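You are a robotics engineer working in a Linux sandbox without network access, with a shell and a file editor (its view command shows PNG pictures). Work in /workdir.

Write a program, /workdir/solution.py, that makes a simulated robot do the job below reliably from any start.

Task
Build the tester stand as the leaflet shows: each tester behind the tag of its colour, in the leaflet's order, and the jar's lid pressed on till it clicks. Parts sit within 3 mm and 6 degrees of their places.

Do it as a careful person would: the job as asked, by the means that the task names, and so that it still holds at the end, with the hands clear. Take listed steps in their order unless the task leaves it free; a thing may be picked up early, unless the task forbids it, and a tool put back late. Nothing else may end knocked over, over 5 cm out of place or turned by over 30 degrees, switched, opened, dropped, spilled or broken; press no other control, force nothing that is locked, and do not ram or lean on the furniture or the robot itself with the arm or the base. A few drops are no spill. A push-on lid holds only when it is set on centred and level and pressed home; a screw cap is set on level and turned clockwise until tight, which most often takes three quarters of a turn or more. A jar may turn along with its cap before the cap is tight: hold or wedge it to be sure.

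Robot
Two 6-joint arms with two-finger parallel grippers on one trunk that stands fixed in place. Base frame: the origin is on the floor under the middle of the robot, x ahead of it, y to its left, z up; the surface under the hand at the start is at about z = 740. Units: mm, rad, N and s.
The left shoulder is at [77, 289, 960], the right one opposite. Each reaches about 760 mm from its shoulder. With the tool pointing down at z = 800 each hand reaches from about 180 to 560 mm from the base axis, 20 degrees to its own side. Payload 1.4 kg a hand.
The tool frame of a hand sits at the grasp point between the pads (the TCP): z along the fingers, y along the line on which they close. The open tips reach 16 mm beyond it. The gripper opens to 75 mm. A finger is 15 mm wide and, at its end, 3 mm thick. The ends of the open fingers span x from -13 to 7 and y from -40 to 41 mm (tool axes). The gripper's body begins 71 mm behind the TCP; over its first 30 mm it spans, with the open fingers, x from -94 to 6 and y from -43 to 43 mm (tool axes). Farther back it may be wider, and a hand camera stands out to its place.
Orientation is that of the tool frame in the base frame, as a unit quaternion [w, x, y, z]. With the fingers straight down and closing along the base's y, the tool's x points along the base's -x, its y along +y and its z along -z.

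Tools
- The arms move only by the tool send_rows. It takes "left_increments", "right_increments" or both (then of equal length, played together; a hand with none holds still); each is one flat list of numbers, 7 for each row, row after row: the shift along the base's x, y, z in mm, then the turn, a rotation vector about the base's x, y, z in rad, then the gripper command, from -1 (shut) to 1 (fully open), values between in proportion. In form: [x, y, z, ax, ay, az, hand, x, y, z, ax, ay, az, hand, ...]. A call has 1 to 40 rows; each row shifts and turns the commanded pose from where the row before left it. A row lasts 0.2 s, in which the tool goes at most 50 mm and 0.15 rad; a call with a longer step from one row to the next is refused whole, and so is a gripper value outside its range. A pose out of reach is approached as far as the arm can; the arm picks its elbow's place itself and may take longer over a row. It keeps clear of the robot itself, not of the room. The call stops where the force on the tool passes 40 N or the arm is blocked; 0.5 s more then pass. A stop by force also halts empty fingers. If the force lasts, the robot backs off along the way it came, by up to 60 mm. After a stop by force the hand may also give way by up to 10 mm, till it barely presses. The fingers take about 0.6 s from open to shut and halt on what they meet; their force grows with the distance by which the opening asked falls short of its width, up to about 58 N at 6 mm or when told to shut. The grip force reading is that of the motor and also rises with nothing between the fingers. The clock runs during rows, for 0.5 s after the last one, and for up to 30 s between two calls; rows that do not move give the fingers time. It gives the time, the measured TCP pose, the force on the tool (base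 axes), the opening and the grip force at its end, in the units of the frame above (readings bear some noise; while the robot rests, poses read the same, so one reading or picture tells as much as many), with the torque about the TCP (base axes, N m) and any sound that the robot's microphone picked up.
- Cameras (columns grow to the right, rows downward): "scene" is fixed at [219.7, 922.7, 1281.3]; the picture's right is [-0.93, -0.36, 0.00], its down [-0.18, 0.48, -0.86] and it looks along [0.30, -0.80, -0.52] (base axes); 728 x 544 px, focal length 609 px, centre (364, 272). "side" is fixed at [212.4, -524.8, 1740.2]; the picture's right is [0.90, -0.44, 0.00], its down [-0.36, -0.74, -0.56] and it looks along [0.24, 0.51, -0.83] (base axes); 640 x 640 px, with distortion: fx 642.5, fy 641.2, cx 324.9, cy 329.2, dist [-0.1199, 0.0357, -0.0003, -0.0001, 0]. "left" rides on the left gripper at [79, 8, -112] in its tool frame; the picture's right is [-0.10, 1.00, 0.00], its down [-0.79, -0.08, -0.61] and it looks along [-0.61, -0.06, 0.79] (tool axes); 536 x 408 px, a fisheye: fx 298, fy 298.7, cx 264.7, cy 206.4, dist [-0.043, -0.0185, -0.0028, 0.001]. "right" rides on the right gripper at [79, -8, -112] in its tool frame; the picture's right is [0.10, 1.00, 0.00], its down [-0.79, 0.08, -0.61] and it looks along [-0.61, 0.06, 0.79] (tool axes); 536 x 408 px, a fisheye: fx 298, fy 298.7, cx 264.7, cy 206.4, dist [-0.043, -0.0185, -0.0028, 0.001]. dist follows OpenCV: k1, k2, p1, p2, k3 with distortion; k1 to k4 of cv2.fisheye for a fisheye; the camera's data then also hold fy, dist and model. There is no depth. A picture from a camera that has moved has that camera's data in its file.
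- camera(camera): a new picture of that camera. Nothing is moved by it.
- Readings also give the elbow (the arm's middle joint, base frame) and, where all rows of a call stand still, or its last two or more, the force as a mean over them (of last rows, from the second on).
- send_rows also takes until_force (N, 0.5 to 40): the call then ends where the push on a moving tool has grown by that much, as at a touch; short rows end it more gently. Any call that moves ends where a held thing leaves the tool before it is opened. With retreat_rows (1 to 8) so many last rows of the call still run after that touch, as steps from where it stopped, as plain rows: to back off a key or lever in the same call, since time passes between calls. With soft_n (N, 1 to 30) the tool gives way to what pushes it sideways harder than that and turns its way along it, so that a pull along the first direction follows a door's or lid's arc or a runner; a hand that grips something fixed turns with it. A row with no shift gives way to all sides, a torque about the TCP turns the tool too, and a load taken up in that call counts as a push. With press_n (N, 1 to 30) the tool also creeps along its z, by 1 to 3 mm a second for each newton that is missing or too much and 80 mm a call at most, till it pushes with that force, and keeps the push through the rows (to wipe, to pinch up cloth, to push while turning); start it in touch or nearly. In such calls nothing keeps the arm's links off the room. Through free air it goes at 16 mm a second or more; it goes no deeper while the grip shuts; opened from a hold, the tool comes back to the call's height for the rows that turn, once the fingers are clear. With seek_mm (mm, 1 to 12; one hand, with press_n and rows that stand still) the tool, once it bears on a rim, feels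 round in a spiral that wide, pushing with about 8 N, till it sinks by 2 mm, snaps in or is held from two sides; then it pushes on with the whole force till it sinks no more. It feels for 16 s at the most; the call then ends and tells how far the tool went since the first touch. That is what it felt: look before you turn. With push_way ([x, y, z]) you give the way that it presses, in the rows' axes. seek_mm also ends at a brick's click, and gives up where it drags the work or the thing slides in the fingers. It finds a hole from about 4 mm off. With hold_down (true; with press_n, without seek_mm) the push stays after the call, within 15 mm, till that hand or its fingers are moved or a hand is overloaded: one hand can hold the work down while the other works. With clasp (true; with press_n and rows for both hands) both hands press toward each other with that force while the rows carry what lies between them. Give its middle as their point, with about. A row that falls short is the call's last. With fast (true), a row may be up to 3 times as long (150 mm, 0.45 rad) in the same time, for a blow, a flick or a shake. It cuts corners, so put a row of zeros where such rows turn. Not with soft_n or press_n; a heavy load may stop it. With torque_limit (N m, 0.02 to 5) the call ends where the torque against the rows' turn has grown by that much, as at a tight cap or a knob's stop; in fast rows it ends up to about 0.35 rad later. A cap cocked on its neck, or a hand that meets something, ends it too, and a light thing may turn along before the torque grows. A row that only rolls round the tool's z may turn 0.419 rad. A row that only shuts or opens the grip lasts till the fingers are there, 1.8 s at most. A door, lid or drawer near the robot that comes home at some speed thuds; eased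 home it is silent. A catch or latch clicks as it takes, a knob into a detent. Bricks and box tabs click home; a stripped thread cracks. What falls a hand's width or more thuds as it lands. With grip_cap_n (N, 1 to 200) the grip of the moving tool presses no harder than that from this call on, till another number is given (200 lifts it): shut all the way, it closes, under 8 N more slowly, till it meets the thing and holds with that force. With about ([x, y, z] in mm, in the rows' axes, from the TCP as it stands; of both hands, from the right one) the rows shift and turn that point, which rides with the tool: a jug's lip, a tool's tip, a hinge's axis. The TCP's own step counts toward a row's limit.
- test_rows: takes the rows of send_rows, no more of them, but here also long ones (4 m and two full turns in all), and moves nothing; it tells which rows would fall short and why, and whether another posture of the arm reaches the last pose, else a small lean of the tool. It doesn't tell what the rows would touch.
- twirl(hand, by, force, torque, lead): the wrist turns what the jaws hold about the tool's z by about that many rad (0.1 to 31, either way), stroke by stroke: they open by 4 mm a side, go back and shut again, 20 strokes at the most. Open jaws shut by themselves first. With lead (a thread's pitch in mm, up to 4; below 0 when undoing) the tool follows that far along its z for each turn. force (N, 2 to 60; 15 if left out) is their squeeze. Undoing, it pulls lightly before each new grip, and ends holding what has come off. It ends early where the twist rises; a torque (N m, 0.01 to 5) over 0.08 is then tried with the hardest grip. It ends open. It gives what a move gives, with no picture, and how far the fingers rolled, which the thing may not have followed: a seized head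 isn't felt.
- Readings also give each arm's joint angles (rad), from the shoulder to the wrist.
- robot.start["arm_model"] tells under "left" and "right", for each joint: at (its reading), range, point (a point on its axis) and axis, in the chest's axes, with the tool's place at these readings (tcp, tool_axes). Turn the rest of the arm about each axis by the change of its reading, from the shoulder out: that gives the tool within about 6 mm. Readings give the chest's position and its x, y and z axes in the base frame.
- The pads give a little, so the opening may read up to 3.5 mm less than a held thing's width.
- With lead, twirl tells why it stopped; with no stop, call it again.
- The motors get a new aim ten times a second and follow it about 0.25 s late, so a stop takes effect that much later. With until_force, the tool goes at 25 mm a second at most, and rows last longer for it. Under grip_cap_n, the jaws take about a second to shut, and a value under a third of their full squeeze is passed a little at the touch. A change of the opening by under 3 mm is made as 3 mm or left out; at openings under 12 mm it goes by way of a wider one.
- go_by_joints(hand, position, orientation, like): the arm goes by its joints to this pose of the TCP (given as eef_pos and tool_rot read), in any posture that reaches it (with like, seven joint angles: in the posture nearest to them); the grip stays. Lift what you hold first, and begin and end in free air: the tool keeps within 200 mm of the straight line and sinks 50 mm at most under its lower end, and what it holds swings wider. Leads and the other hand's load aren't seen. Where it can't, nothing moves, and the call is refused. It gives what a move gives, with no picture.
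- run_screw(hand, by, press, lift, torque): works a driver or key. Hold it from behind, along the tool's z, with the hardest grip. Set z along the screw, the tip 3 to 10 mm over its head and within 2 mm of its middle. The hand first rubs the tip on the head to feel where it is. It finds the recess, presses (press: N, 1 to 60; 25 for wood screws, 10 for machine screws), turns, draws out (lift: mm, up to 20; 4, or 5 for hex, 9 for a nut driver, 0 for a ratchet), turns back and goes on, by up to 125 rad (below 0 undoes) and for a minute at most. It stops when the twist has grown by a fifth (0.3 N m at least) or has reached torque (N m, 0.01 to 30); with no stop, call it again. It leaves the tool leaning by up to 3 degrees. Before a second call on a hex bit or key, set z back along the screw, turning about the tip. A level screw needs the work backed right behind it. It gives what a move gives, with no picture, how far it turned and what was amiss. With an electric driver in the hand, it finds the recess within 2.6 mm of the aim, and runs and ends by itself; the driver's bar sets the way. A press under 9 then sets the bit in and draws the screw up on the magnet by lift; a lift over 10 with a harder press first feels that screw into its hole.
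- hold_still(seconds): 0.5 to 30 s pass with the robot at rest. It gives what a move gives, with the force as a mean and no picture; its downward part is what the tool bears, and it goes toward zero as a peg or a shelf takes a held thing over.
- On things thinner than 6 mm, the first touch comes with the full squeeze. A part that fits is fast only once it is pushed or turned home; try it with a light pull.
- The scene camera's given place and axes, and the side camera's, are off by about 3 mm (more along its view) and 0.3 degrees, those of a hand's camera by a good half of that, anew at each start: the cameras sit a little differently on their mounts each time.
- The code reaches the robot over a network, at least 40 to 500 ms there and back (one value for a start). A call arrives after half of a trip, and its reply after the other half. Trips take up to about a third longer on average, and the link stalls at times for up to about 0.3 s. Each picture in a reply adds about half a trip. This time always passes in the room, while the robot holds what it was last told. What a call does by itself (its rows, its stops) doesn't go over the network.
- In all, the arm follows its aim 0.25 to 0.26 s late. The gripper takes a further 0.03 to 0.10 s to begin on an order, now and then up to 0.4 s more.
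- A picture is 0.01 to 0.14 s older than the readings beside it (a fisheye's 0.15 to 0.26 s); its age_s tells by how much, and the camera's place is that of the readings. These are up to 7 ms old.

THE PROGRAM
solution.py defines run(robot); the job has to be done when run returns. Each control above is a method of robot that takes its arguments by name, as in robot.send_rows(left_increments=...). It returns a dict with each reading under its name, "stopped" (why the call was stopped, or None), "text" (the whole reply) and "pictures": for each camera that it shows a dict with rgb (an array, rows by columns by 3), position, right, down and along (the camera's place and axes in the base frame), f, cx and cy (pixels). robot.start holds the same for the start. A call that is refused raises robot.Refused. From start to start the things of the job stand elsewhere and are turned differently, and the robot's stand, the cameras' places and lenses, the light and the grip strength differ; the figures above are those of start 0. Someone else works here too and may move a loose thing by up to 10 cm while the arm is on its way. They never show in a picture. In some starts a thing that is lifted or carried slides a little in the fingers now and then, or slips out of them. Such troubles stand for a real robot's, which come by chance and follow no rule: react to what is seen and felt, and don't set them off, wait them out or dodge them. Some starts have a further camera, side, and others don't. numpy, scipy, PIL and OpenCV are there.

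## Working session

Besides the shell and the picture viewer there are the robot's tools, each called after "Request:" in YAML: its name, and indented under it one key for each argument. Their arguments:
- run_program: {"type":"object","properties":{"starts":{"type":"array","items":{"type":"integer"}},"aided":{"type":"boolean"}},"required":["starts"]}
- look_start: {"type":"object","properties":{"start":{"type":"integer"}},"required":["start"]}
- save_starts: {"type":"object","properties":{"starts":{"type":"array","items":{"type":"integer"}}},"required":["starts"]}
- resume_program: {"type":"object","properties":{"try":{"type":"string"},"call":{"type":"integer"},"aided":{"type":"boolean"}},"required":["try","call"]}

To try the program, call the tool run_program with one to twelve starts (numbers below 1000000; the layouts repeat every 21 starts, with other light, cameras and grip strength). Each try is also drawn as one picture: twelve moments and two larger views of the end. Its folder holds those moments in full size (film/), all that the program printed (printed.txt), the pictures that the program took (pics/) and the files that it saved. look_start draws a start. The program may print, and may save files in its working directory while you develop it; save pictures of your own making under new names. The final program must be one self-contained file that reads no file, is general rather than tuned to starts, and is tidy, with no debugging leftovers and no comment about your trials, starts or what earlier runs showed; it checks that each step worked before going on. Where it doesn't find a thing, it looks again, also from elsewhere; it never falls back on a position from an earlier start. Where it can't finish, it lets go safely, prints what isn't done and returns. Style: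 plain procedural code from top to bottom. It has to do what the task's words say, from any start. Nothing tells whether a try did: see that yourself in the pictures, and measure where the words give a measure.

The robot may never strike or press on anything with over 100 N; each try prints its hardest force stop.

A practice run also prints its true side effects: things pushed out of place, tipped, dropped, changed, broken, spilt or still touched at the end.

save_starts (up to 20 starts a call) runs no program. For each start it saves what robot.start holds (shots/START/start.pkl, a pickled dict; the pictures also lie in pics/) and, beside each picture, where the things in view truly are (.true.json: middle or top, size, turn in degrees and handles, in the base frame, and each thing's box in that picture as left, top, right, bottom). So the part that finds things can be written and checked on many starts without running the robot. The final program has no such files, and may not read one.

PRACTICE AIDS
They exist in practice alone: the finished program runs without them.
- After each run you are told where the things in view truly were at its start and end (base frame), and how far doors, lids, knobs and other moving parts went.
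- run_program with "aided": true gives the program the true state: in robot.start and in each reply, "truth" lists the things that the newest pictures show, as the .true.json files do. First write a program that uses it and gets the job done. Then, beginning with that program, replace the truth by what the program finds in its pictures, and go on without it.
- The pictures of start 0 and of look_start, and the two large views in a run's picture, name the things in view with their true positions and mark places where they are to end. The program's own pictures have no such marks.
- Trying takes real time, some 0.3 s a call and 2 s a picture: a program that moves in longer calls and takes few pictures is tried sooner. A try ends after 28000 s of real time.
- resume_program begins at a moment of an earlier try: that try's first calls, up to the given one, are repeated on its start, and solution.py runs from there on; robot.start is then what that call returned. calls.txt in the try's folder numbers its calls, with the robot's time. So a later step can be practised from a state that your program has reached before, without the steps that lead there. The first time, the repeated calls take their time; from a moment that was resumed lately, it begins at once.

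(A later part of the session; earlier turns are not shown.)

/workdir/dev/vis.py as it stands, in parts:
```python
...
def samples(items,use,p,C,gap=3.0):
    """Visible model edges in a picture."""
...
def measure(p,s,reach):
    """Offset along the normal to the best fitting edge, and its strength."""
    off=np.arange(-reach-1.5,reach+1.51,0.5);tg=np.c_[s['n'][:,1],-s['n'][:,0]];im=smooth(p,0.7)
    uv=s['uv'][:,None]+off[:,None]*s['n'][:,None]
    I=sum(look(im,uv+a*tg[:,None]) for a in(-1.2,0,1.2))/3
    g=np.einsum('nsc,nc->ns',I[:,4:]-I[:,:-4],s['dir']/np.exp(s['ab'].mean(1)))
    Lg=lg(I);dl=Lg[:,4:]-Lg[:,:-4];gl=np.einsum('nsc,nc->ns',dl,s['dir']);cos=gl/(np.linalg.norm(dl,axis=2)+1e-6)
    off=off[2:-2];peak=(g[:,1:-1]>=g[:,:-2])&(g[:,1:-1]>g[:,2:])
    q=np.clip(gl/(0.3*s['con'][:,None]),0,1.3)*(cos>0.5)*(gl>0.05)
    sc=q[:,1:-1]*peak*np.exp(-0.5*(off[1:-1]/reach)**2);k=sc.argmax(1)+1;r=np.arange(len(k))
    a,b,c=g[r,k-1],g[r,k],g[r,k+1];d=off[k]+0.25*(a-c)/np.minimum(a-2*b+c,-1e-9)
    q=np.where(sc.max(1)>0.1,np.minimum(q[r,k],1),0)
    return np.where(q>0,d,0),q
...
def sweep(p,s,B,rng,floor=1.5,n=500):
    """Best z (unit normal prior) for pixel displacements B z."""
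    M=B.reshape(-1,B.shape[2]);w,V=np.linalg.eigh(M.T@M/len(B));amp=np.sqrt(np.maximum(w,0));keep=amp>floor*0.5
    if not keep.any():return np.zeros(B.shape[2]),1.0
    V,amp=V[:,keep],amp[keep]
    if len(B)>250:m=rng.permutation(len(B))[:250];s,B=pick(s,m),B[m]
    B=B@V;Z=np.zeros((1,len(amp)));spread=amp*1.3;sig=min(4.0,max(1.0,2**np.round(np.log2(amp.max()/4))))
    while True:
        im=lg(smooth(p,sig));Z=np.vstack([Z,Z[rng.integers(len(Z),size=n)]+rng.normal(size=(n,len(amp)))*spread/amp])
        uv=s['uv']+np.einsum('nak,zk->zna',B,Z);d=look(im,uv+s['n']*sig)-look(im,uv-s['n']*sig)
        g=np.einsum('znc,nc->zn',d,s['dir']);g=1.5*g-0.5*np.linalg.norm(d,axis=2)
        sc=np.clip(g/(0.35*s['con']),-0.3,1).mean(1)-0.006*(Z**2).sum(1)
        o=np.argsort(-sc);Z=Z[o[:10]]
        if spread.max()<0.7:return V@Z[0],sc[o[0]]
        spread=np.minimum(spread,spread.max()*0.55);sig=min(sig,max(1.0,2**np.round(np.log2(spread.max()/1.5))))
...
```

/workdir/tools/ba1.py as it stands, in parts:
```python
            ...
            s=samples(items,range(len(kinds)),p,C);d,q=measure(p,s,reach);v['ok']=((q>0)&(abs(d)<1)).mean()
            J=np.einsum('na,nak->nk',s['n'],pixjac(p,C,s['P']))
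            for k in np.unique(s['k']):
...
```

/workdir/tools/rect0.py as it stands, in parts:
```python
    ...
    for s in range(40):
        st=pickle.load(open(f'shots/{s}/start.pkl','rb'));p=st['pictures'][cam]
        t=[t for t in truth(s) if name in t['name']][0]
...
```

View /workdir/runs/010_start1/film.png

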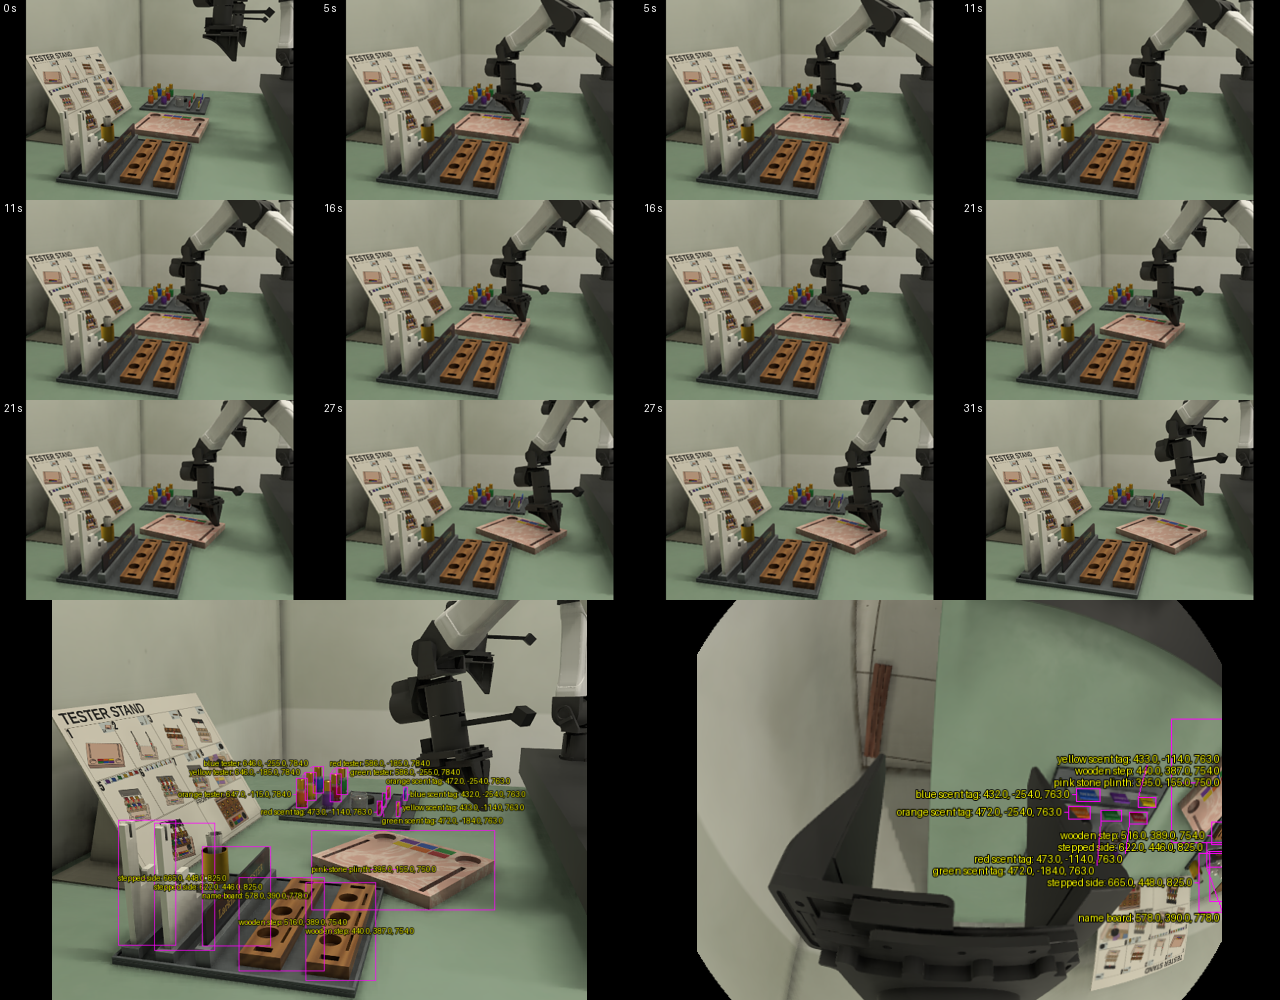

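```bash
mkdir -p /workdir/src && cd /workdir && rm -f ba0.pkl && cat > src/p1_geo.py <<'E'
"""Builds the tester stand.

Every thing has a 3D model whose edges are fitted to the pictures. One Kalman
filter holds the poses of the things, of the cameras and the errors of the
arms' joints. The arms are soft, so they are driven as springs: a command is
the wanted joint angle, plus the joint's lag, plus what a wanted push needs.

Units are mm, N and rad; angles written as plain numbers are degrees.
"""
import itertools

import cv2
import numpy as np
from scipy.ndimage import map_coordinates
from scipy.spatial import ConvexHull

TABLE = 740.0
HANDS = ('left', 'right')
COLOURS = ('red', 'orange', 'yellow', 'green', 'blue', 'purple')
UP = np.array([0.0, 0.0, 1.0])
RNG = np.random.default_rng(0)


# ---------------------------------------------------------------- geometry

def norm(v):
    return np.linalg.norm(v, axis=-1)


def unit(v):
    return np.asarray(v, float) / (norm(v)[..., None] + 1e-12)


def rot(vector):
    return cv2.Rodrigues(np.array(vector, float))[0]


def rotvec(R):
    v = np.array([R[2, 1] - R[1, 2], R[0, 2] - R[2, 0], R[1, 0] - R[0, 1]]) / 2
    sine, cosine = norm(v), (np.trace(R) - 1) / 2
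    if cosine < -0.999:
        return cv2.Rodrigues(np.ascontiguousarray(R))[0].ravel()
    return v * np.arctan2(sine, cosine) / max(sine, 1e-12)


def pose(p=(0, 0, 0), R=np.eye(3)):
    T = np.eye(4)
    T[:3, :3], T[:3, 3] = R, p
    return T


def shift(x=0.0, y=0.0, z=0.0):
    return pose((x, y, z))


def turn(x=0.0, y=0.0, z=0.0):
    """A rotation vector in degrees, as a pose."""
    return pose(R=rot(np.radians([x, y, z])))


def inv(T):
    return pose(-T[:3, :3].T @ T[:3, 3], T[:3, :3].T)


def apply(T, points):
    return np.asarray(points, float) @ T[:3, :3].T + T[:3, 3]


def blend(A, B, f):
    step = rotvec(B[:3, :3] @ A[:3, :3].T)
    return pose(A[:3, 3] + f * (B[:3, 3] - A[:3, 3]), rot(f * step) @ A[:3, :3])


def apart(A, B):
    """Distance (mm) and angle (degrees) between two poses."""
    return norm(A[:3, 3] - B[:3, 3]), np.degrees(norm(rotvec(A[:3, :3].T @ B[:3, :3])))


def yaw_of(T):
    return np.degrees(np.arctan2(T[1, 0], T[0, 0]))


def wrap(degrees):
    return (degrees + 180) % 360 - 180


def pointing(heading, tilt):
    """A tool that points down, leans ahead by tilt and closes across its heading."""
    return turn(z=heading) @ turn(y=180 - tilt)


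def twist(W):
    """Maps a small shift and turn in the frame W to a twist about the world's origin."""
    A = np.zeros((6, 6))
    A[:3, :3] = A[3:, 3:] = W[:3, :3]
    A[:3, 3:] = np.cross(W[:3, 3], W[:3, :3].T).T
    return A


def camera_pose(pic):
    u, _, v = np.linalg.svd(np.stack([pic['right'], pic['down'], pic['along']], 1))
    return pose(pic['position'], u @ v)


def radial(pic, r):
    """The lens's distortion factor at an angle (fisheye) or at a tangent."""
    d = pic.get('dist')
    if d is None:
        return 1.0
    terms = d[:4] if pic.get('model') == 'fisheye' else (d[0], d[1], d[4])
    return np.polyval([*terms[::-1], 1], r * r)


def project(pic, P):
    """Pixels of points given in the camera's frame."""
    side = norm(P[..., :2]) + 1e-9
    if pic.get('model') == 'fisheye':
        r = np.arctan2(side, P[..., 2])
    else:
        r = np.minimum(side / np.maximum(P[..., 2], 1e-3), 1.3)
    uv = P[..., :2] * (r * radial(pic, r) / side)[..., None]
    return uv * [pic['f'], pic.get('fy', pic['f'])] + [pic['cx'] - 0.5, pic['cy'] - 0.5]


def sight_line(pic, pixels):
    uv = (pixels - [pic['cx'] - 0.5, pic['cy'] - 0.5]) / [pic['f'], pic.get('fy', pic['f'])]
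    r = seen = norm(uv) + 1e-9
    for _ in range(8):
        r = np.minimum(seen / radial(pic, r), 1.5)
    angle = r if pic.get('model') == 'fisheye' else np.arctan(r)
    return np.concatenate([uv * (np.sin(angle) / seen)[..., None], np.cos(angle)[..., None]], -1)


# -------------------------------------------------------------- kinematics

ROBOT = {}
ARM = {}
JOINTS = [0, 1, 3, 4, 5, 6]


def chain(hand, q):
    """The tool's pose, and the joints' axes and points, at the joint angles q."""
    arm = ARM[hand]
    T, axes, points = arm['chest'], [], []
    for axis, point, angle in zip(arm['axis'], arm['point'], q - arm['at']):
        axes.append(T[:3, :3] @ axis)
        points.append(T[:3, :3] @ point + T[:3, 3])
        R = rot(axis * angle)
        T = T @ pose(point - R @ point, R)
    return T @ arm['tool'], np.array(axes), np.array(points)


def jacobian(hand, q, about=None):
    T, axes, points = chain(hand, q)
    about = T[:3, 3] if about is None else about
    return T, np.vstack([np.cross(axes, about - points).T, axes.T])


def solve(hand, goal, q=None):
    """Joint angles for a tool pose, and by how much (mm) they miss it."""
    arm = ARM[hand]
    if q is None:
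        q = np.array([-np.radians(bearing(hand, goal[:3, 3])), 0.9, 1.3, 0.5, 1.57, 0.0])
    scale, before = np.array([1, 1, 1, 200, 200, 200.0]), np.inf
    for step in range(40):
        T, J = jacobian(hand, q)
        error = np.r_[goal[:3, 3] - T[:3, 3], rotvec(goal[:3, :3] @ T[:3, :3].T)] * scale
        miss, J = norm(error), J * scale[:, None]
        if miss < 0.01 or (step > 8 and miss > 0.97 * before):
            break
        move = J.T @ np.linalg.solve(J @ J.T + np.eye(6) * (1 + 2 * miss), error)
        q, before = np.clip(q + move / max(1, abs(move).max() / 0.5), *arm['range']), miss
    return q, miss


def bearing(hand, point):
    x, y = (point - ARM[hand]['base'])[:2]
    return np.degrees(np.arctan2(y, x))


def slack(hand, q):
    """How far (rad) the joints are from their limits and the elbow from straight."""
    low, high = ARM[hand]['range']
    return min((q - low).min(), (high - q).min(), q[2] - 0.3)
E
cat > src/p2_model.py <<'E'


# ------------------------------------------------------------------ models
# A shape is a list of convex solids with points along their edges. A thing's
# frame lies in the middle of its foot, with its front towards -y.

PAINT = dict(
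    table=(128, 160, 135), wall=(175, 178, 165), stone=(215, 175, 160), well=(150, 115, 105),
    slot=(65, 50, 45), wood=(160, 108, 62), hole=(70, 45, 25), white=(215, 213, 200),
    board=(38, 32, 36), tray=(92, 95, 98), rail=(118, 120, 118), gold=(190, 145, 35),
    brass=(150, 115, 20), dark=(45, 35, 15), lid=(48, 46, 44), glass=(135, 135, 132),
    paper=(200, 200, 190), finger=(52, 52, 48), red=(185, 40, 50), orange=(220, 110, 35),
    yellow=(215, 185, 35), green=(45, 140, 60), blue=(45, 90, 185), purple=(120, 60, 165))
SIDE_LIGHT = dict(finger=1.0, paper=1.0, white=0.8, board=0.8, tray=0.55)


def hull(corners, paint, edges=True):
    corners = np.array(corners, float)
    body = ConvexHull(corners)
    planes = np.unique(body.equations.round(6) + 0.0, axis=0)
    corners = corners[body.vertices]
    on = abs(corners @ planes[:, :3].T + planes[:, 3]) < 1e-3
    pairs = [(corners[i], corners[j]) for i in range(len(corners)) for j in range(i)
             if edges and (on[i] & on[j]).sum() >= 2]
    return dict(planes=planes, corners=corners, paint=paint, edges=pairs)


def box(xs, ys, zs, paint, edges=True):
    return hull(list(itertools.product(xs, ys, zs)), paint, edges)


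def cylinder(x, y, zs, r, paint, rims=None, outline=True):
    return dict(cylinder=(x, y, *zs, r), corners=[(x - r, y - r, zs[0]), (x + r, y + r, zs[1])],
                paint=paint, rims=zs if rims is None else rims, outline=outline)


def patch(xs, ys, z, paint):
    solid = box(xs, ys, (z - 1, z + 0.02), paint)
    solid['edges'] = [(a, b) for a, b in solid['edges'] if min(a[2], b[2]) > z]
    return solid


def disc(x, y, z, r, paint):
    return cylinder(x, y, (z - 1, z + 0.02), r, paint, [z], False)


def span(half, middle=0.0):
    return middle - half, middle + half


def shape(solids):
    lines = []
    for solid in solids:
        for a, b in solid.get('edges', []):
            count = max(2, int(norm(b - a) / 2))
            f = (np.arange(count) + 0.5) / count
            lines.append((a + f[:, None] * (b - a), unit(b - a), 0))
        if 'cylinder' in solid:
            x, y, low, high, r = solid['cylinder']
            angle = np.linspace(0, 2 * np.pi, int(r * 3), endpoint=False)
            ring = np.c_[np.cos(angle), np.sin(angle), 0 * angle]
            lines += [((x, y, z) + r * ring, np.cross(UP, ring), 0) for z in solid['rims']]
            if solid['outline']:
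                axis = (x, y, 0) + np.arange(low + 1, high, 2)[:, None] * UP
                lines += [(axis, UP, -r), (axis, UP, r)]
    lines = lines or [(np.zeros((0, 3)), UP, 0)]
    corners = np.vstack([solid['corners'] for solid in solids])
    return dict(
        solids=solids, low=corners.min(0), high=corners.max(0),
        points=np.vstack([p for p, _, _ in lines]),
        tangents=np.vstack([np.broadcast_to(t, p.shape) for p, t, _ in lines]),
        outline=np.concatenate([np.full(len(p), float(r)) for p, _, r in lines]),
        edge=np.concatenate([np.full(len(p), k) for k, (p, _, _) in enumerate(lines)]))


def plinth_solids():
    solids = [box(span(115), span(95), (0, 20), 'stone')]
    for side in (-1, 1):
        solids += [patch(span(4.25, 95 * side), span(60.25, 28), 20, 'slot'),
                   disc(84 * side, -65, 20, 20.4, 'well')]
    return solids + [patch(span(16.3, 36 * (k % 3 - 1)), span(8.9, -54 - 21 * (k // 3)), 20, colour)
                     for k, colour in enumerate(COLOURS)]


def step_solids():
    solids = [box(span(108), span(24), (0, 16), 'wood')]
    solids += [patch(span(4.35, x), span(10.3), 16, 'hole') for x in (-95, 95)]
    for x in (-58, 0, 58):
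        solids += [disc(x, 7, 16, 12.9, 'hole'), patch(span(18.4, x), span(1.8, -16), 16, 'hole')]
    return solids


def side_solids():
    blocks = [((-60, -10), (0, 42)), ((-10, 40), (0, 76)), ((40, 60), (0, 137)),
              ((40, 47.5), (137, 155)), ((52.5, 60), (137, 155))]
    solids = [box(span(4), ys, zs, 'white') for ys, zs in blocks]
    for y, z in ((-35, 42), (15, 76)):
        outline = ((10, 0), (10, 12.5), (8.5, 14))
        solids.append(hull([(x, y + sign * w, z + h) for x in span(4) for sign in (-1, 1)
                            for w, h in outline], 'white'))
    return solids


def tray_solids(x, front, back, rails):
    rim = [((-x, 3 - x), (front, back)), ((x - 3, x), (front, back)),
           (span(x - 3), (front, front + 3)), (span(x - 3), (back - 3, back))]
    return ([box(span(x - 3), (front + 3, back - 3), (0, 6), 'tray', False)]
            + [box(xs, ys, (0, 9), 'tray') for xs, ys in rim]
            + [box(xs, ys, (6, top), 'rail') for xs, ys, top in rails])


FINGER = np.array([(-50, 4.4, 23.3, -67.5), (-12, 0.3, 7.5, -27), (15, 0, 2.6, -5.8)])


def finger_solids(side):
    """FINGER lists levels: the tool's z, inner face, outer face and back edge."""
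    rings = [[(x, side * y, z) for x in (6.5, back) for y in (inner, outer)]
             for z, inner, outer, back in FINGER]
    return [hull(rings[0] + rings[1], 'finger'), hull(rings[1] + rings[2], 'finger'),
            box((-94, 7), (side * 3.3, side * 24), (-70, -50), 'finger', False)]


SHAPES = {name: shape(solids) for name, solids in {
    'plinth': plinth_solids(),
    'step': step_solids(),
    'side': side_solids(),
    'board': [box(span(111), span(2), (0, 60), 'board')],
    'cup': [cylinder(0, 0, (0, 50), 20, 'brass'), disc(0, 0, 50, 18, 'dark'),
            cylinder(0, 0, (50, 80), 11, 'paper', [], False)],
    'jar': [cylinder(0, 0, (0, 32), 20, 'glass', [0]), cylinder(0, 0, (32, 42), 18.3, 'glass', [42])],
    'lid': [cylinder(0, 0, (0, 13.7), 21, 'lid')],
    'left tray': tray_solids(129.5, -172, 107.3, [(span(120), span(9.3), 27.4)]
                             + [((-123, 13), span(11, y), 19.6) for y in (45, 88)]),
    'right tray': tray_solids(128.3, -183, 94, [(span(105), span(18.2, y), 18) for y in (0, 60.5)]
                              + [(span(105), span(8, y), 16) for y in (-114, -154)]),
    **{'tag ' + c: [box(span(18), span(1.5), (0, 30), c)] for c in COLOURS},
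    **{'tester ' + c: [cylinder(0, 0, (0, 42), 12.4, c, []), cylinder(0, 0, (50, 72), 8.8, 'gold')]
       for c in COLOURS},
    'finger +': finger_solids(1),
    'finger -': finger_solids(-1),
    'palm': [box((-90, 8), span(44), (-88, -62), 'finger', False),
             cylinder(-45, 0, (-280, -88), 36, 'finger', [], False)],
}.items()}


def crossing(solid, eye, rays):
    """Where rays enter and leave a solid, and the normal at the entry."""
    if 'planes' in solid:
        normals = solid['planes'][:, :3]
        rate = rays @ normals.T
        t = -(normals @ eye + solid['planes'][:, 3]) / np.where(abs(rate) < 1e-9, 1e-9, rate)
        entries = np.where(rate <= -1e-9, t, -np.inf)
        return entries.max(1), np.where(rate > -1e-9, t, np.inf).min(1), normals[entries.argmax(1)]
    x, y, low, high, r = solid['cylinder']
    flat, p = rays * [1, 1, 0], (eye - (x, y, 0)) * [1, 1, 0]
    a, b = (flat ** 2).sum(1) + 1e-12, flat @ p
    square = b * b - a * (p @ p - r * r)
    root = np.sqrt(np.maximum(square, 0))
    rise = np.where(abs(rays[:, 2]) < 1e-9, 1e-9, rays[:, 2])
    ends = np.sort([(low - eye[2]) / rise, (high - eye[2]) / rise], 0)
    wall = (-b - root) / a
    normal = np.where((wall > ends[0])[:, None], (p + wall[:, None] * flat) / r,
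                      -np.sign(rise)[:, None] * UP)
    leave = np.where(square > 0, np.minimum((root - b) / a, ends[1]), -np.inf)
    return np.maximum(wall, ends[0]), leave, normal


def cast(items, eye, rays):
    """Depth, colour and item number along rays; items are (shape, pose) pairs."""
    depth = np.minimum((TABLE - eye[2]) / np.minimum(rays[:, 2], -1e-3), 5000)
    spot = eye + depth[:, None] * rays
    on_table = (spot[:, 0] > 130) & (spot[:, 0] < 950) & (abs(spot[:, 1] - 80) < 650)
    colour = np.where(on_table[:, None], PAINT['table'], PAINT['wall']).astype(float)
    item = np.full(len(rays), -1)
    for k, (form, W) in enumerate(items):
        origin, local = (eye - W[:3, 3]) @ W[:3, :3], rays @ W[:3, :3]
        rate = 1 / np.where(abs(local) < 1e-9, 1e-9, local)
        a, b = (form['low'] - origin) * rate, (form['high'] - origin) * rate
        enter, leave = np.minimum(a, b).max(1), np.maximum(a, b).min(1)
        near = np.nonzero((enter < leave) & (leave > 0) & (enter < depth))[0]
        for solid in form['solids'] if len(near) else []:
            enter, leave, normal = crossing(solid, origin, local[near])
            met = (enter < leave) & (enter > 0) & (enter < depth[near])
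            dim = SIDE_LIGHT.get(solid['paint'], 0.66)
            light = dim + (1 - dim) * np.maximum(normal[met] @ W[2, :3], -0.3)
            depth[near[met]], item[near[met]] = enter[met], k
            colour[near[met]] = light[:, None] * PAINT[solid['paint']]
    return depth, colour, item


def distance(solid, points):
    """About how far points lie outside a solid."""
    if 'planes' in solid:
        beyond = points @ solid['planes'][:, :3].T + solid['planes'][:, 3]
    else:
        x, y, low, high, r = solid['cylinder']
        beyond = np.c_[norm(points[:, :2] - (x, y)) - r, low - points[:, 2], points[:, 2] - high]
    return norm(np.maximum(beyond, 0)) + np.minimum(beyond.max(1), 0)
E
cat > src/p3_sight.py <<'E'


# ------------------------------------------------------------------ filter
# Each node hangs on a parent (None is the room) and has six error states: a
# small shift and turn in its own frame, or, for a hand, its joints' errors.

NODES = {}
BELIEF = {'cov': np.zeros((0, 0))}


def spread(x, y, z, about_x, about_y, about_z):
    return np.diag(np.r_[x, y, z, np.radians([about_x, about_y, about_z])] ** 2)


def on_surface(mm, degrees):
    return spread(mm, mm, 0.1, 0.03, 0.03, degrees)


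def put(name, parent, T, cov):
    """Sets a node anew, with no memory of what was known of it."""
    if name not in NODES:
        start = len(BELIEF['cov'])
        kind = name if name in SHAPES else name.split()[0]
        NODES[name] = dict(states=slice(start, start + 6), shape=SHAPES.get(kind), lost=False)
        BELIEF['cov'] = np.pad(BELIEF['cov'], (0, 6))
    NODES[name].update(parent=parent, T=T)
    states = NODES[name]['states']
    BELIEF['cov'][states], BELIEF['cov'][:, states] = 0, 0
    loosen(name, cov)


def loosen(name, cov):
    states = NODES[name]['states']
    BELIEF['cov'][states, states] += cov


def joints(hand):
    """The true joint angles, as far as they are known."""
    return ARM[hand]['read'] + NODES[hand]['T']


def where(name):
    if name is None:
        return np.eye(4)
    if name in HANDS:
        return chain(name, joints(name))[0]
    return where(NODES[name]['parent']) @ NODES[name]['T']


def lineage(name):
    return [] if name is None else [name] + lineage(NODES[name]['parent'])


def leverage(name):
    """The node's twist in the room for each error state."""
    A = np.zeros((6, len(BELIEF['cov'])))
    for link in lineage(name):
        A[:, NODES[link]['states']] = (jacobian(link, joints(link), np.zeros(3))[1]
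                                       if link in HANDS else twist(where(link)))
    return A


def hang(name, parent):
    """Gives a node a new parent and leaves it where it is."""
    W, F = where(name), np.eye(len(BELIEF['cov']))
    F[NODES[name]['states']] = np.linalg.solve(twist(W), leverage(name) - leverage(parent))
    BELIEF['cov'] = F @ BELIEF['cov'] @ F.T
    NODES[name].update(parent=parent, T=inv(where(parent)) @ W)


def correct(errors):
    for name, node in NODES.items():
        e = errors[node['states']]
        node['T'] = node['T'] + e if name in HANDS else node['T'] @ pose(e[:3], rot(e[3:]))


def constrain(H, wanted, sigma):
    """A Kalman update: H times the errors is measured as wanted."""
    cov = BELIEF['cov']
    gain = np.linalg.solve(H @ cov @ H.T + np.diag(np.square(sigma)), H @ cov).T
    correct(gain @ wanted)
    cov = cov - gain @ H @ cov
    BELIEF['cov'] = (cov + cov.T) / 2


def drift(hand):
    """The joints' errors change as the arm moves."""
    arm = ARM[hand]
    moved, arm['looked'] = abs(arm['read'] - arm['looked']), arm['read']
    moved[1:4] += 0.3 * norm(moved[1:4])
    loosen(hand, np.diag(np.minimum(moved, 0.0025) ** 2 + np.minimum(0.022 * moved, 0.015) ** 2 + 1e-8))


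def remember():
    return BELIEF['cov'].copy(), {name: dict(node) for name, node in NODES.items()}


def restore(memory):
    BELIEF['cov'] = memory[0].copy()
    for name, node in memory[1].items():
        NODES[name].update(node)


def things():
    return [name for name, node in NODES.items() if node['shape'] and not node['lost']]


def scenery():
    """Shapes and poses of all things and of both hands, by name."""
    items = {name: (NODES[name]['shape'], where(name)) for name in things()}
    for hand in HANDS:
        T, half = where(hand), ARM[hand]['opening'] / 2
        items[hand + ' +'] = SHAPES['finger +'], T @ shift(y=half)
        items[hand + ' -'] = SHAPES['finger -'], T @ shift(y=-half)
        items[hand + ' palm'] = SHAPES['palm'], T
    return items


# ------------------------------------------------------------------- sight

def log_colour(colour):
    return np.log(colour + 10.0)


def subset(samples, keep):
    return {key: value[keep] for key, value in samples.items()}


def inside(pic, pixels, border=4):
    size = np.array(pic['rgb'].shape[1::-1])
    ok = ((pixels > border) & (pixels < size - 1 - border)).all(-1)
    return ok & (norm(pixels - size / 2) < 275) if pic.get('model') == 'fisheye' else ok


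def edge_samples(pic, names, items, spacing=3.0):
    """Points on the edges that the picture should show, with their contrast."""
    C, keys, rows = where(pic['node']), list(items), []
    eye, to_camera, models = C[:3, 3], inv(C), list(items.values())
    for name in names:
        form, W = items[name]
        local, r = form['points'].copy(), form['outline']
        toward = (apply(inv(W), eye) - local) * [1, 1, 0]
        lean = np.minimum(abs(r) / (norm(toward) + 1e-9), 1)
        local += ((abs(r) * lean)[:, None] * unit(toward)
                  + (r * np.sqrt(1 - lean ** 2))[:, None] * np.cross(UP, unit(toward)))
        P = apply(W, local)
        Pc = apply(to_camera, P)
        pixel = project(pic, Pc)
        along = project(pic, Pc + form['tangents'] @ (to_camera @ W)[:3, :3].T) - pixel
        ok = inside(pic, pixel) & (Pc[:, 2] > 0.45 * norm(Pc)) & (norm(along) * norm(Pc) > 0.24 * pic['f'])
        ok &= np.diff(np.floor(np.cumsum(2 * norm(along)) / spacing), prepend=-1) > 0
        k = keys.index(name)
        rows.append((np.full(ok.sum(), k), 1000 * k + form['edge'][ok], P[ok], pixel[ok],
                     unit(along[ok])[:, ::-1] * [-1, 1]))
    s = dict(zip(('item', 'edge', 'point', 'pixel', 'normal'), map(np.concatenate, zip(*rows))))
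    s['range'] = norm(s['point'] - eye)
    s = subset(s, cast(models, eye, unit(s['point'] - eye))[0] > s['range'] - 0.6)
    beside = s['pixel'][:, None] + np.array([-2.5, -0.4, 0.4, 2.5])[:, None] * s['normal'][:, None]
    depth, colour, item = cast(models, eye, sight_line(pic, beside.reshape(-1, 2)) @ C[:3, :3].T)
    colour = log_colour(colour).reshape(-1, 4, 3)
    step = colour[:, 2] - colour[:, 1]
    s['contrast'], s['hue'], s['level'] = norm(step), unit(step), np.exp(colour[:, 1:3].mean(1))
    s['clean'] = norm(colour[:, 3] - colour[:, 0] - step) < 0.35 * s['contrast']
    s['name'] = np.array(keys)[s['item']]
    covered = (depth.reshape(-1, 4) < s['range'][:, None] - 6) & (item.reshape(-1, 4) != s['item'][:, None])
    return subset(s, (s['contrast'] > 0.22) & ~covered.any(1))


def colours_at(pic, blur, pixels):
    if blur not in pic:
        pic[blur] = cv2.GaussianBlur(pic['rgb'].astype(np.float32), (0, 0), blur)
    flat = pixels.reshape(-1, 2).astype(np.float32)
    grid = np.pad(flat, ((0, 256 - len(flat) % 256), (0, 0))).reshape(-1, 256, 2)
    values = cv2.remap(pic[blur], grid, None, cv2.INTER_LINEAR, borderMode=cv2.BORDER_REPLICATE)
    return values.reshape(-1, 3)[:len(flat)].reshape(*pixels.shape[:-1], 3)


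def find_edges(pic, s, reach):
    """For each sample, the offset (pixels) to the best fitting edge and its quality."""
    offsets = np.arange(-reach - 1.5, reach + 1.51, 0.5)
    across = s['pixel'][:, None] + offsets[:, None] * s['normal'][:, None]
    along = (s['normal'][:, ::-1] * [1, -1])[:, None]
    profile = sum(colours_at(pic, 0.7, across + a * along) for a in (-1.2, 0, 1.2)) / 3
    slope = np.einsum('nsc,nc->ns', profile[:, 4:] - profile[:, :-4], s['hue'] / s['level'])
    change = log_colour(profile[:, 4:]) - log_colour(profile[:, :-4])
    match, offsets = np.einsum('nsc,nc->ns', change, s['hue']), offsets[2:-2]
    quality = np.clip(match / (0.3 * s['contrast'][:, None]), 0, 1.3)
    quality *= (match > 0.5 * norm(change)) & (match > 0.05)
    peak = (slope[:, 1:-1] >= slope[:, :-2]) & (slope[:, 1:-1] > slope[:, 2:])
    score = quality[:, 1:-1] * peak * np.exp(-0.5 * (offsets[1:-1] / reach) ** 2)
    row, best = np.arange(len(score)), score.argmax(1) + 1
    a, b, c = slope[row, best - 1], slope[row, best], slope[row, best + 1]
    offset = offsets[best] + 0.25 * (a - c) / np.minimum(a - 2 * b + c, -1e-9)
    found = score.max(1) > 0.1
    return np.where(found, offset, 0), np.where(found, np.minimum(quality[row, best], 1), 0)


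def edge_scores(pic, s, pixels, blur):
    """How well the samples fit (up to 1) when moved to each set of pixels."""
    change = (log_colour(colours_at(pic, blur, pixels + s['normal'] * blur))
              - log_colour(colours_at(pic, blur, pixels - s['normal'] * blur)))
    match = 1.5 * np.einsum('znc,nc->zn', change, s['hue']) - 0.5 * norm(change)
    return np.clip(match / (0.35 * s['contrast']), -0.3, 1).mean(1)


def pixel_leverage(pic, s, root):
    """How the samples' pixels move with z, where the errors are root times z."""
    C, own = where(pic['node']), leverage(pic['node'])
    Pc = apply(inv(C), s['point'])
    J = np.stack([project(pic, Pc + 0.1 * C[k, :3]) - s['pixel'] for k in range(3)], -1) * 10
    J = np.concatenate([J, np.cross(s['point'][:, None], J)], -1)
    B = np.zeros((len(J), 2, root.shape[1]))
    for name in np.unique(s['name']):
        node, mine = name if name in NODES else name.split()[0], s['name'] == name
        B[mine] = J[mine] @ ((leverage(node) - own) @ root)
    return B


def sweep(pic, s, root):
    """A coarse random search over the errors that move the edges most."""
    s = subset(s, RNG.permutation(len(s['item']))[:250])
    B = pixel_leverage(pic, s, root)
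    _, size, ways = np.linalg.svd(B.reshape(-1, B.shape[2]) / np.sqrt(len(B)), full_matrices=False)
    ways, size = ways[size > 0.7], size[size > 0.7]
    if not len(size):
        return np.zeros(B.shape[2])
    B, best, width, blur = B @ ways.T, np.zeros((1, len(size))), 1.3 * size, 4.0
    while width.max() > 0.4:
        blur = min(blur, max(1.0, 2 ** np.round(np.log2(width.max() / 3))))
        tries = best[RNG.integers(len(best), size=400)] + RNG.normal(size=(400, len(size))) * width / size
        tries = np.vstack([best, tries])
        score = edge_scores(pic, s, s['pixel'] + np.einsum('nak,zk->zna', B, tries), blur)
        best = tries[np.argsort(0.006 * (tries ** 2).sum(1) - score)[:10]]
        width = np.minimum(width, 0.55 * width.max())
    return best[0] @ ways


def fit(pic, names, enough=0.5):
    """Fits the named things to a picture and returns the share of edges that agree.

    The filter is left as it was unless that share is enough.
    """
    memory, size = remember(), len(BELIEF['cov'])
    root, z = np.linalg.cholesky(BELIEF['cov'] + 1e-11 * np.eye(size)), np.zeros(size)
    for reach in (0, 3, 2, 1.5):
        s = edge_samples(pic, names, scenery())
        if len(s['item']) < 15:
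            restore(memory)
            return 0.0
        if not reach:
            move = sweep(pic, s, root)
        else:
            offset, quality = find_edges(pic, s, reach)
            H = np.einsum('na,nak->nk', s['normal'], pixel_leverage(pic, s, root))
            _, edge, count = np.unique(s['edge'], return_inverse=True, return_counts=True)
            item = np.unique(s['item'], return_inverse=True)[1]
            trust = np.array([TRUST.get(name.split()[-1], 1.0) for name in s['name']])
            base = quality * trust * np.where(s['clean'], 1, 0.2) / (0.4 ** 2 + count[edge] * 0.15 ** 2)
            move = np.zeros(size)
            for again in range(4):
                error = offset - H @ move
                good = (quality > 0) & (abs(error) < 1)
                weight = base / (1 + (error / (0.3 * reach)) ** 2)
                if again or reach < 3:
                    weight *= np.clip(5 * np.bincount(item, good) / np.bincount(item) - 1.5, 0.01, 1)[item]
                normal = np.eye(size) + H.T * weight @ H
                move = np.linalg.solve(normal, H.T * weight @ offset - z)
        z += move
        correct(root @ move)
    share = np.average(good, weights=np.where(s['clean'], 1, 0.3))
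    if share < enough:
        restore(memory)
    else:
        cov = root @ np.linalg.solve(normal, root.T)
        BELIEF['cov'] = (cov + cov.T) / 2
    return share


TRUST = {'+': 0.1, '-': 0.1, 'tray': 0.3, 'jar': 0.4}


def doubt(name):
    """The uncertainty (mm) of a thing's place on its parent and on what that stands on."""
    links = [link for link in lineage(name) if link not in HANDS]
    return np.sqrt(sum(np.diag(BELIEF['cov'])[NODES[link]['states']][:3].max() for link in links))


def snap(camera):
    pic = dict(ROBOT['link'].camera(camera=camera)['pictures'][camera], node=camera + ' camera')
    for hand in HANDS:
        drift(hand)
    return pic


def look(camera, *wanted):
    """Takes a picture, places its camera by the known things, then fits the wanted ones."""
    pic = snap(camera)
    still = [name for name in things() if lineage(name)[-1] not in HANDS]
    for name in things():
        loosen(name, spread(0.03, 0.03, 0.003, 0.001, 0.001, 0.02))
    known = [name for name in still if doubt(name) < 2.5 and name not in wanted]
    pic['share'] = {'room': fit(pic, known, 0.4) if known else 0.0}
    for name in wanted:
        pic['share'][name] = fit(pic, [name])
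    return pic
E
```

```text
(no output)
```

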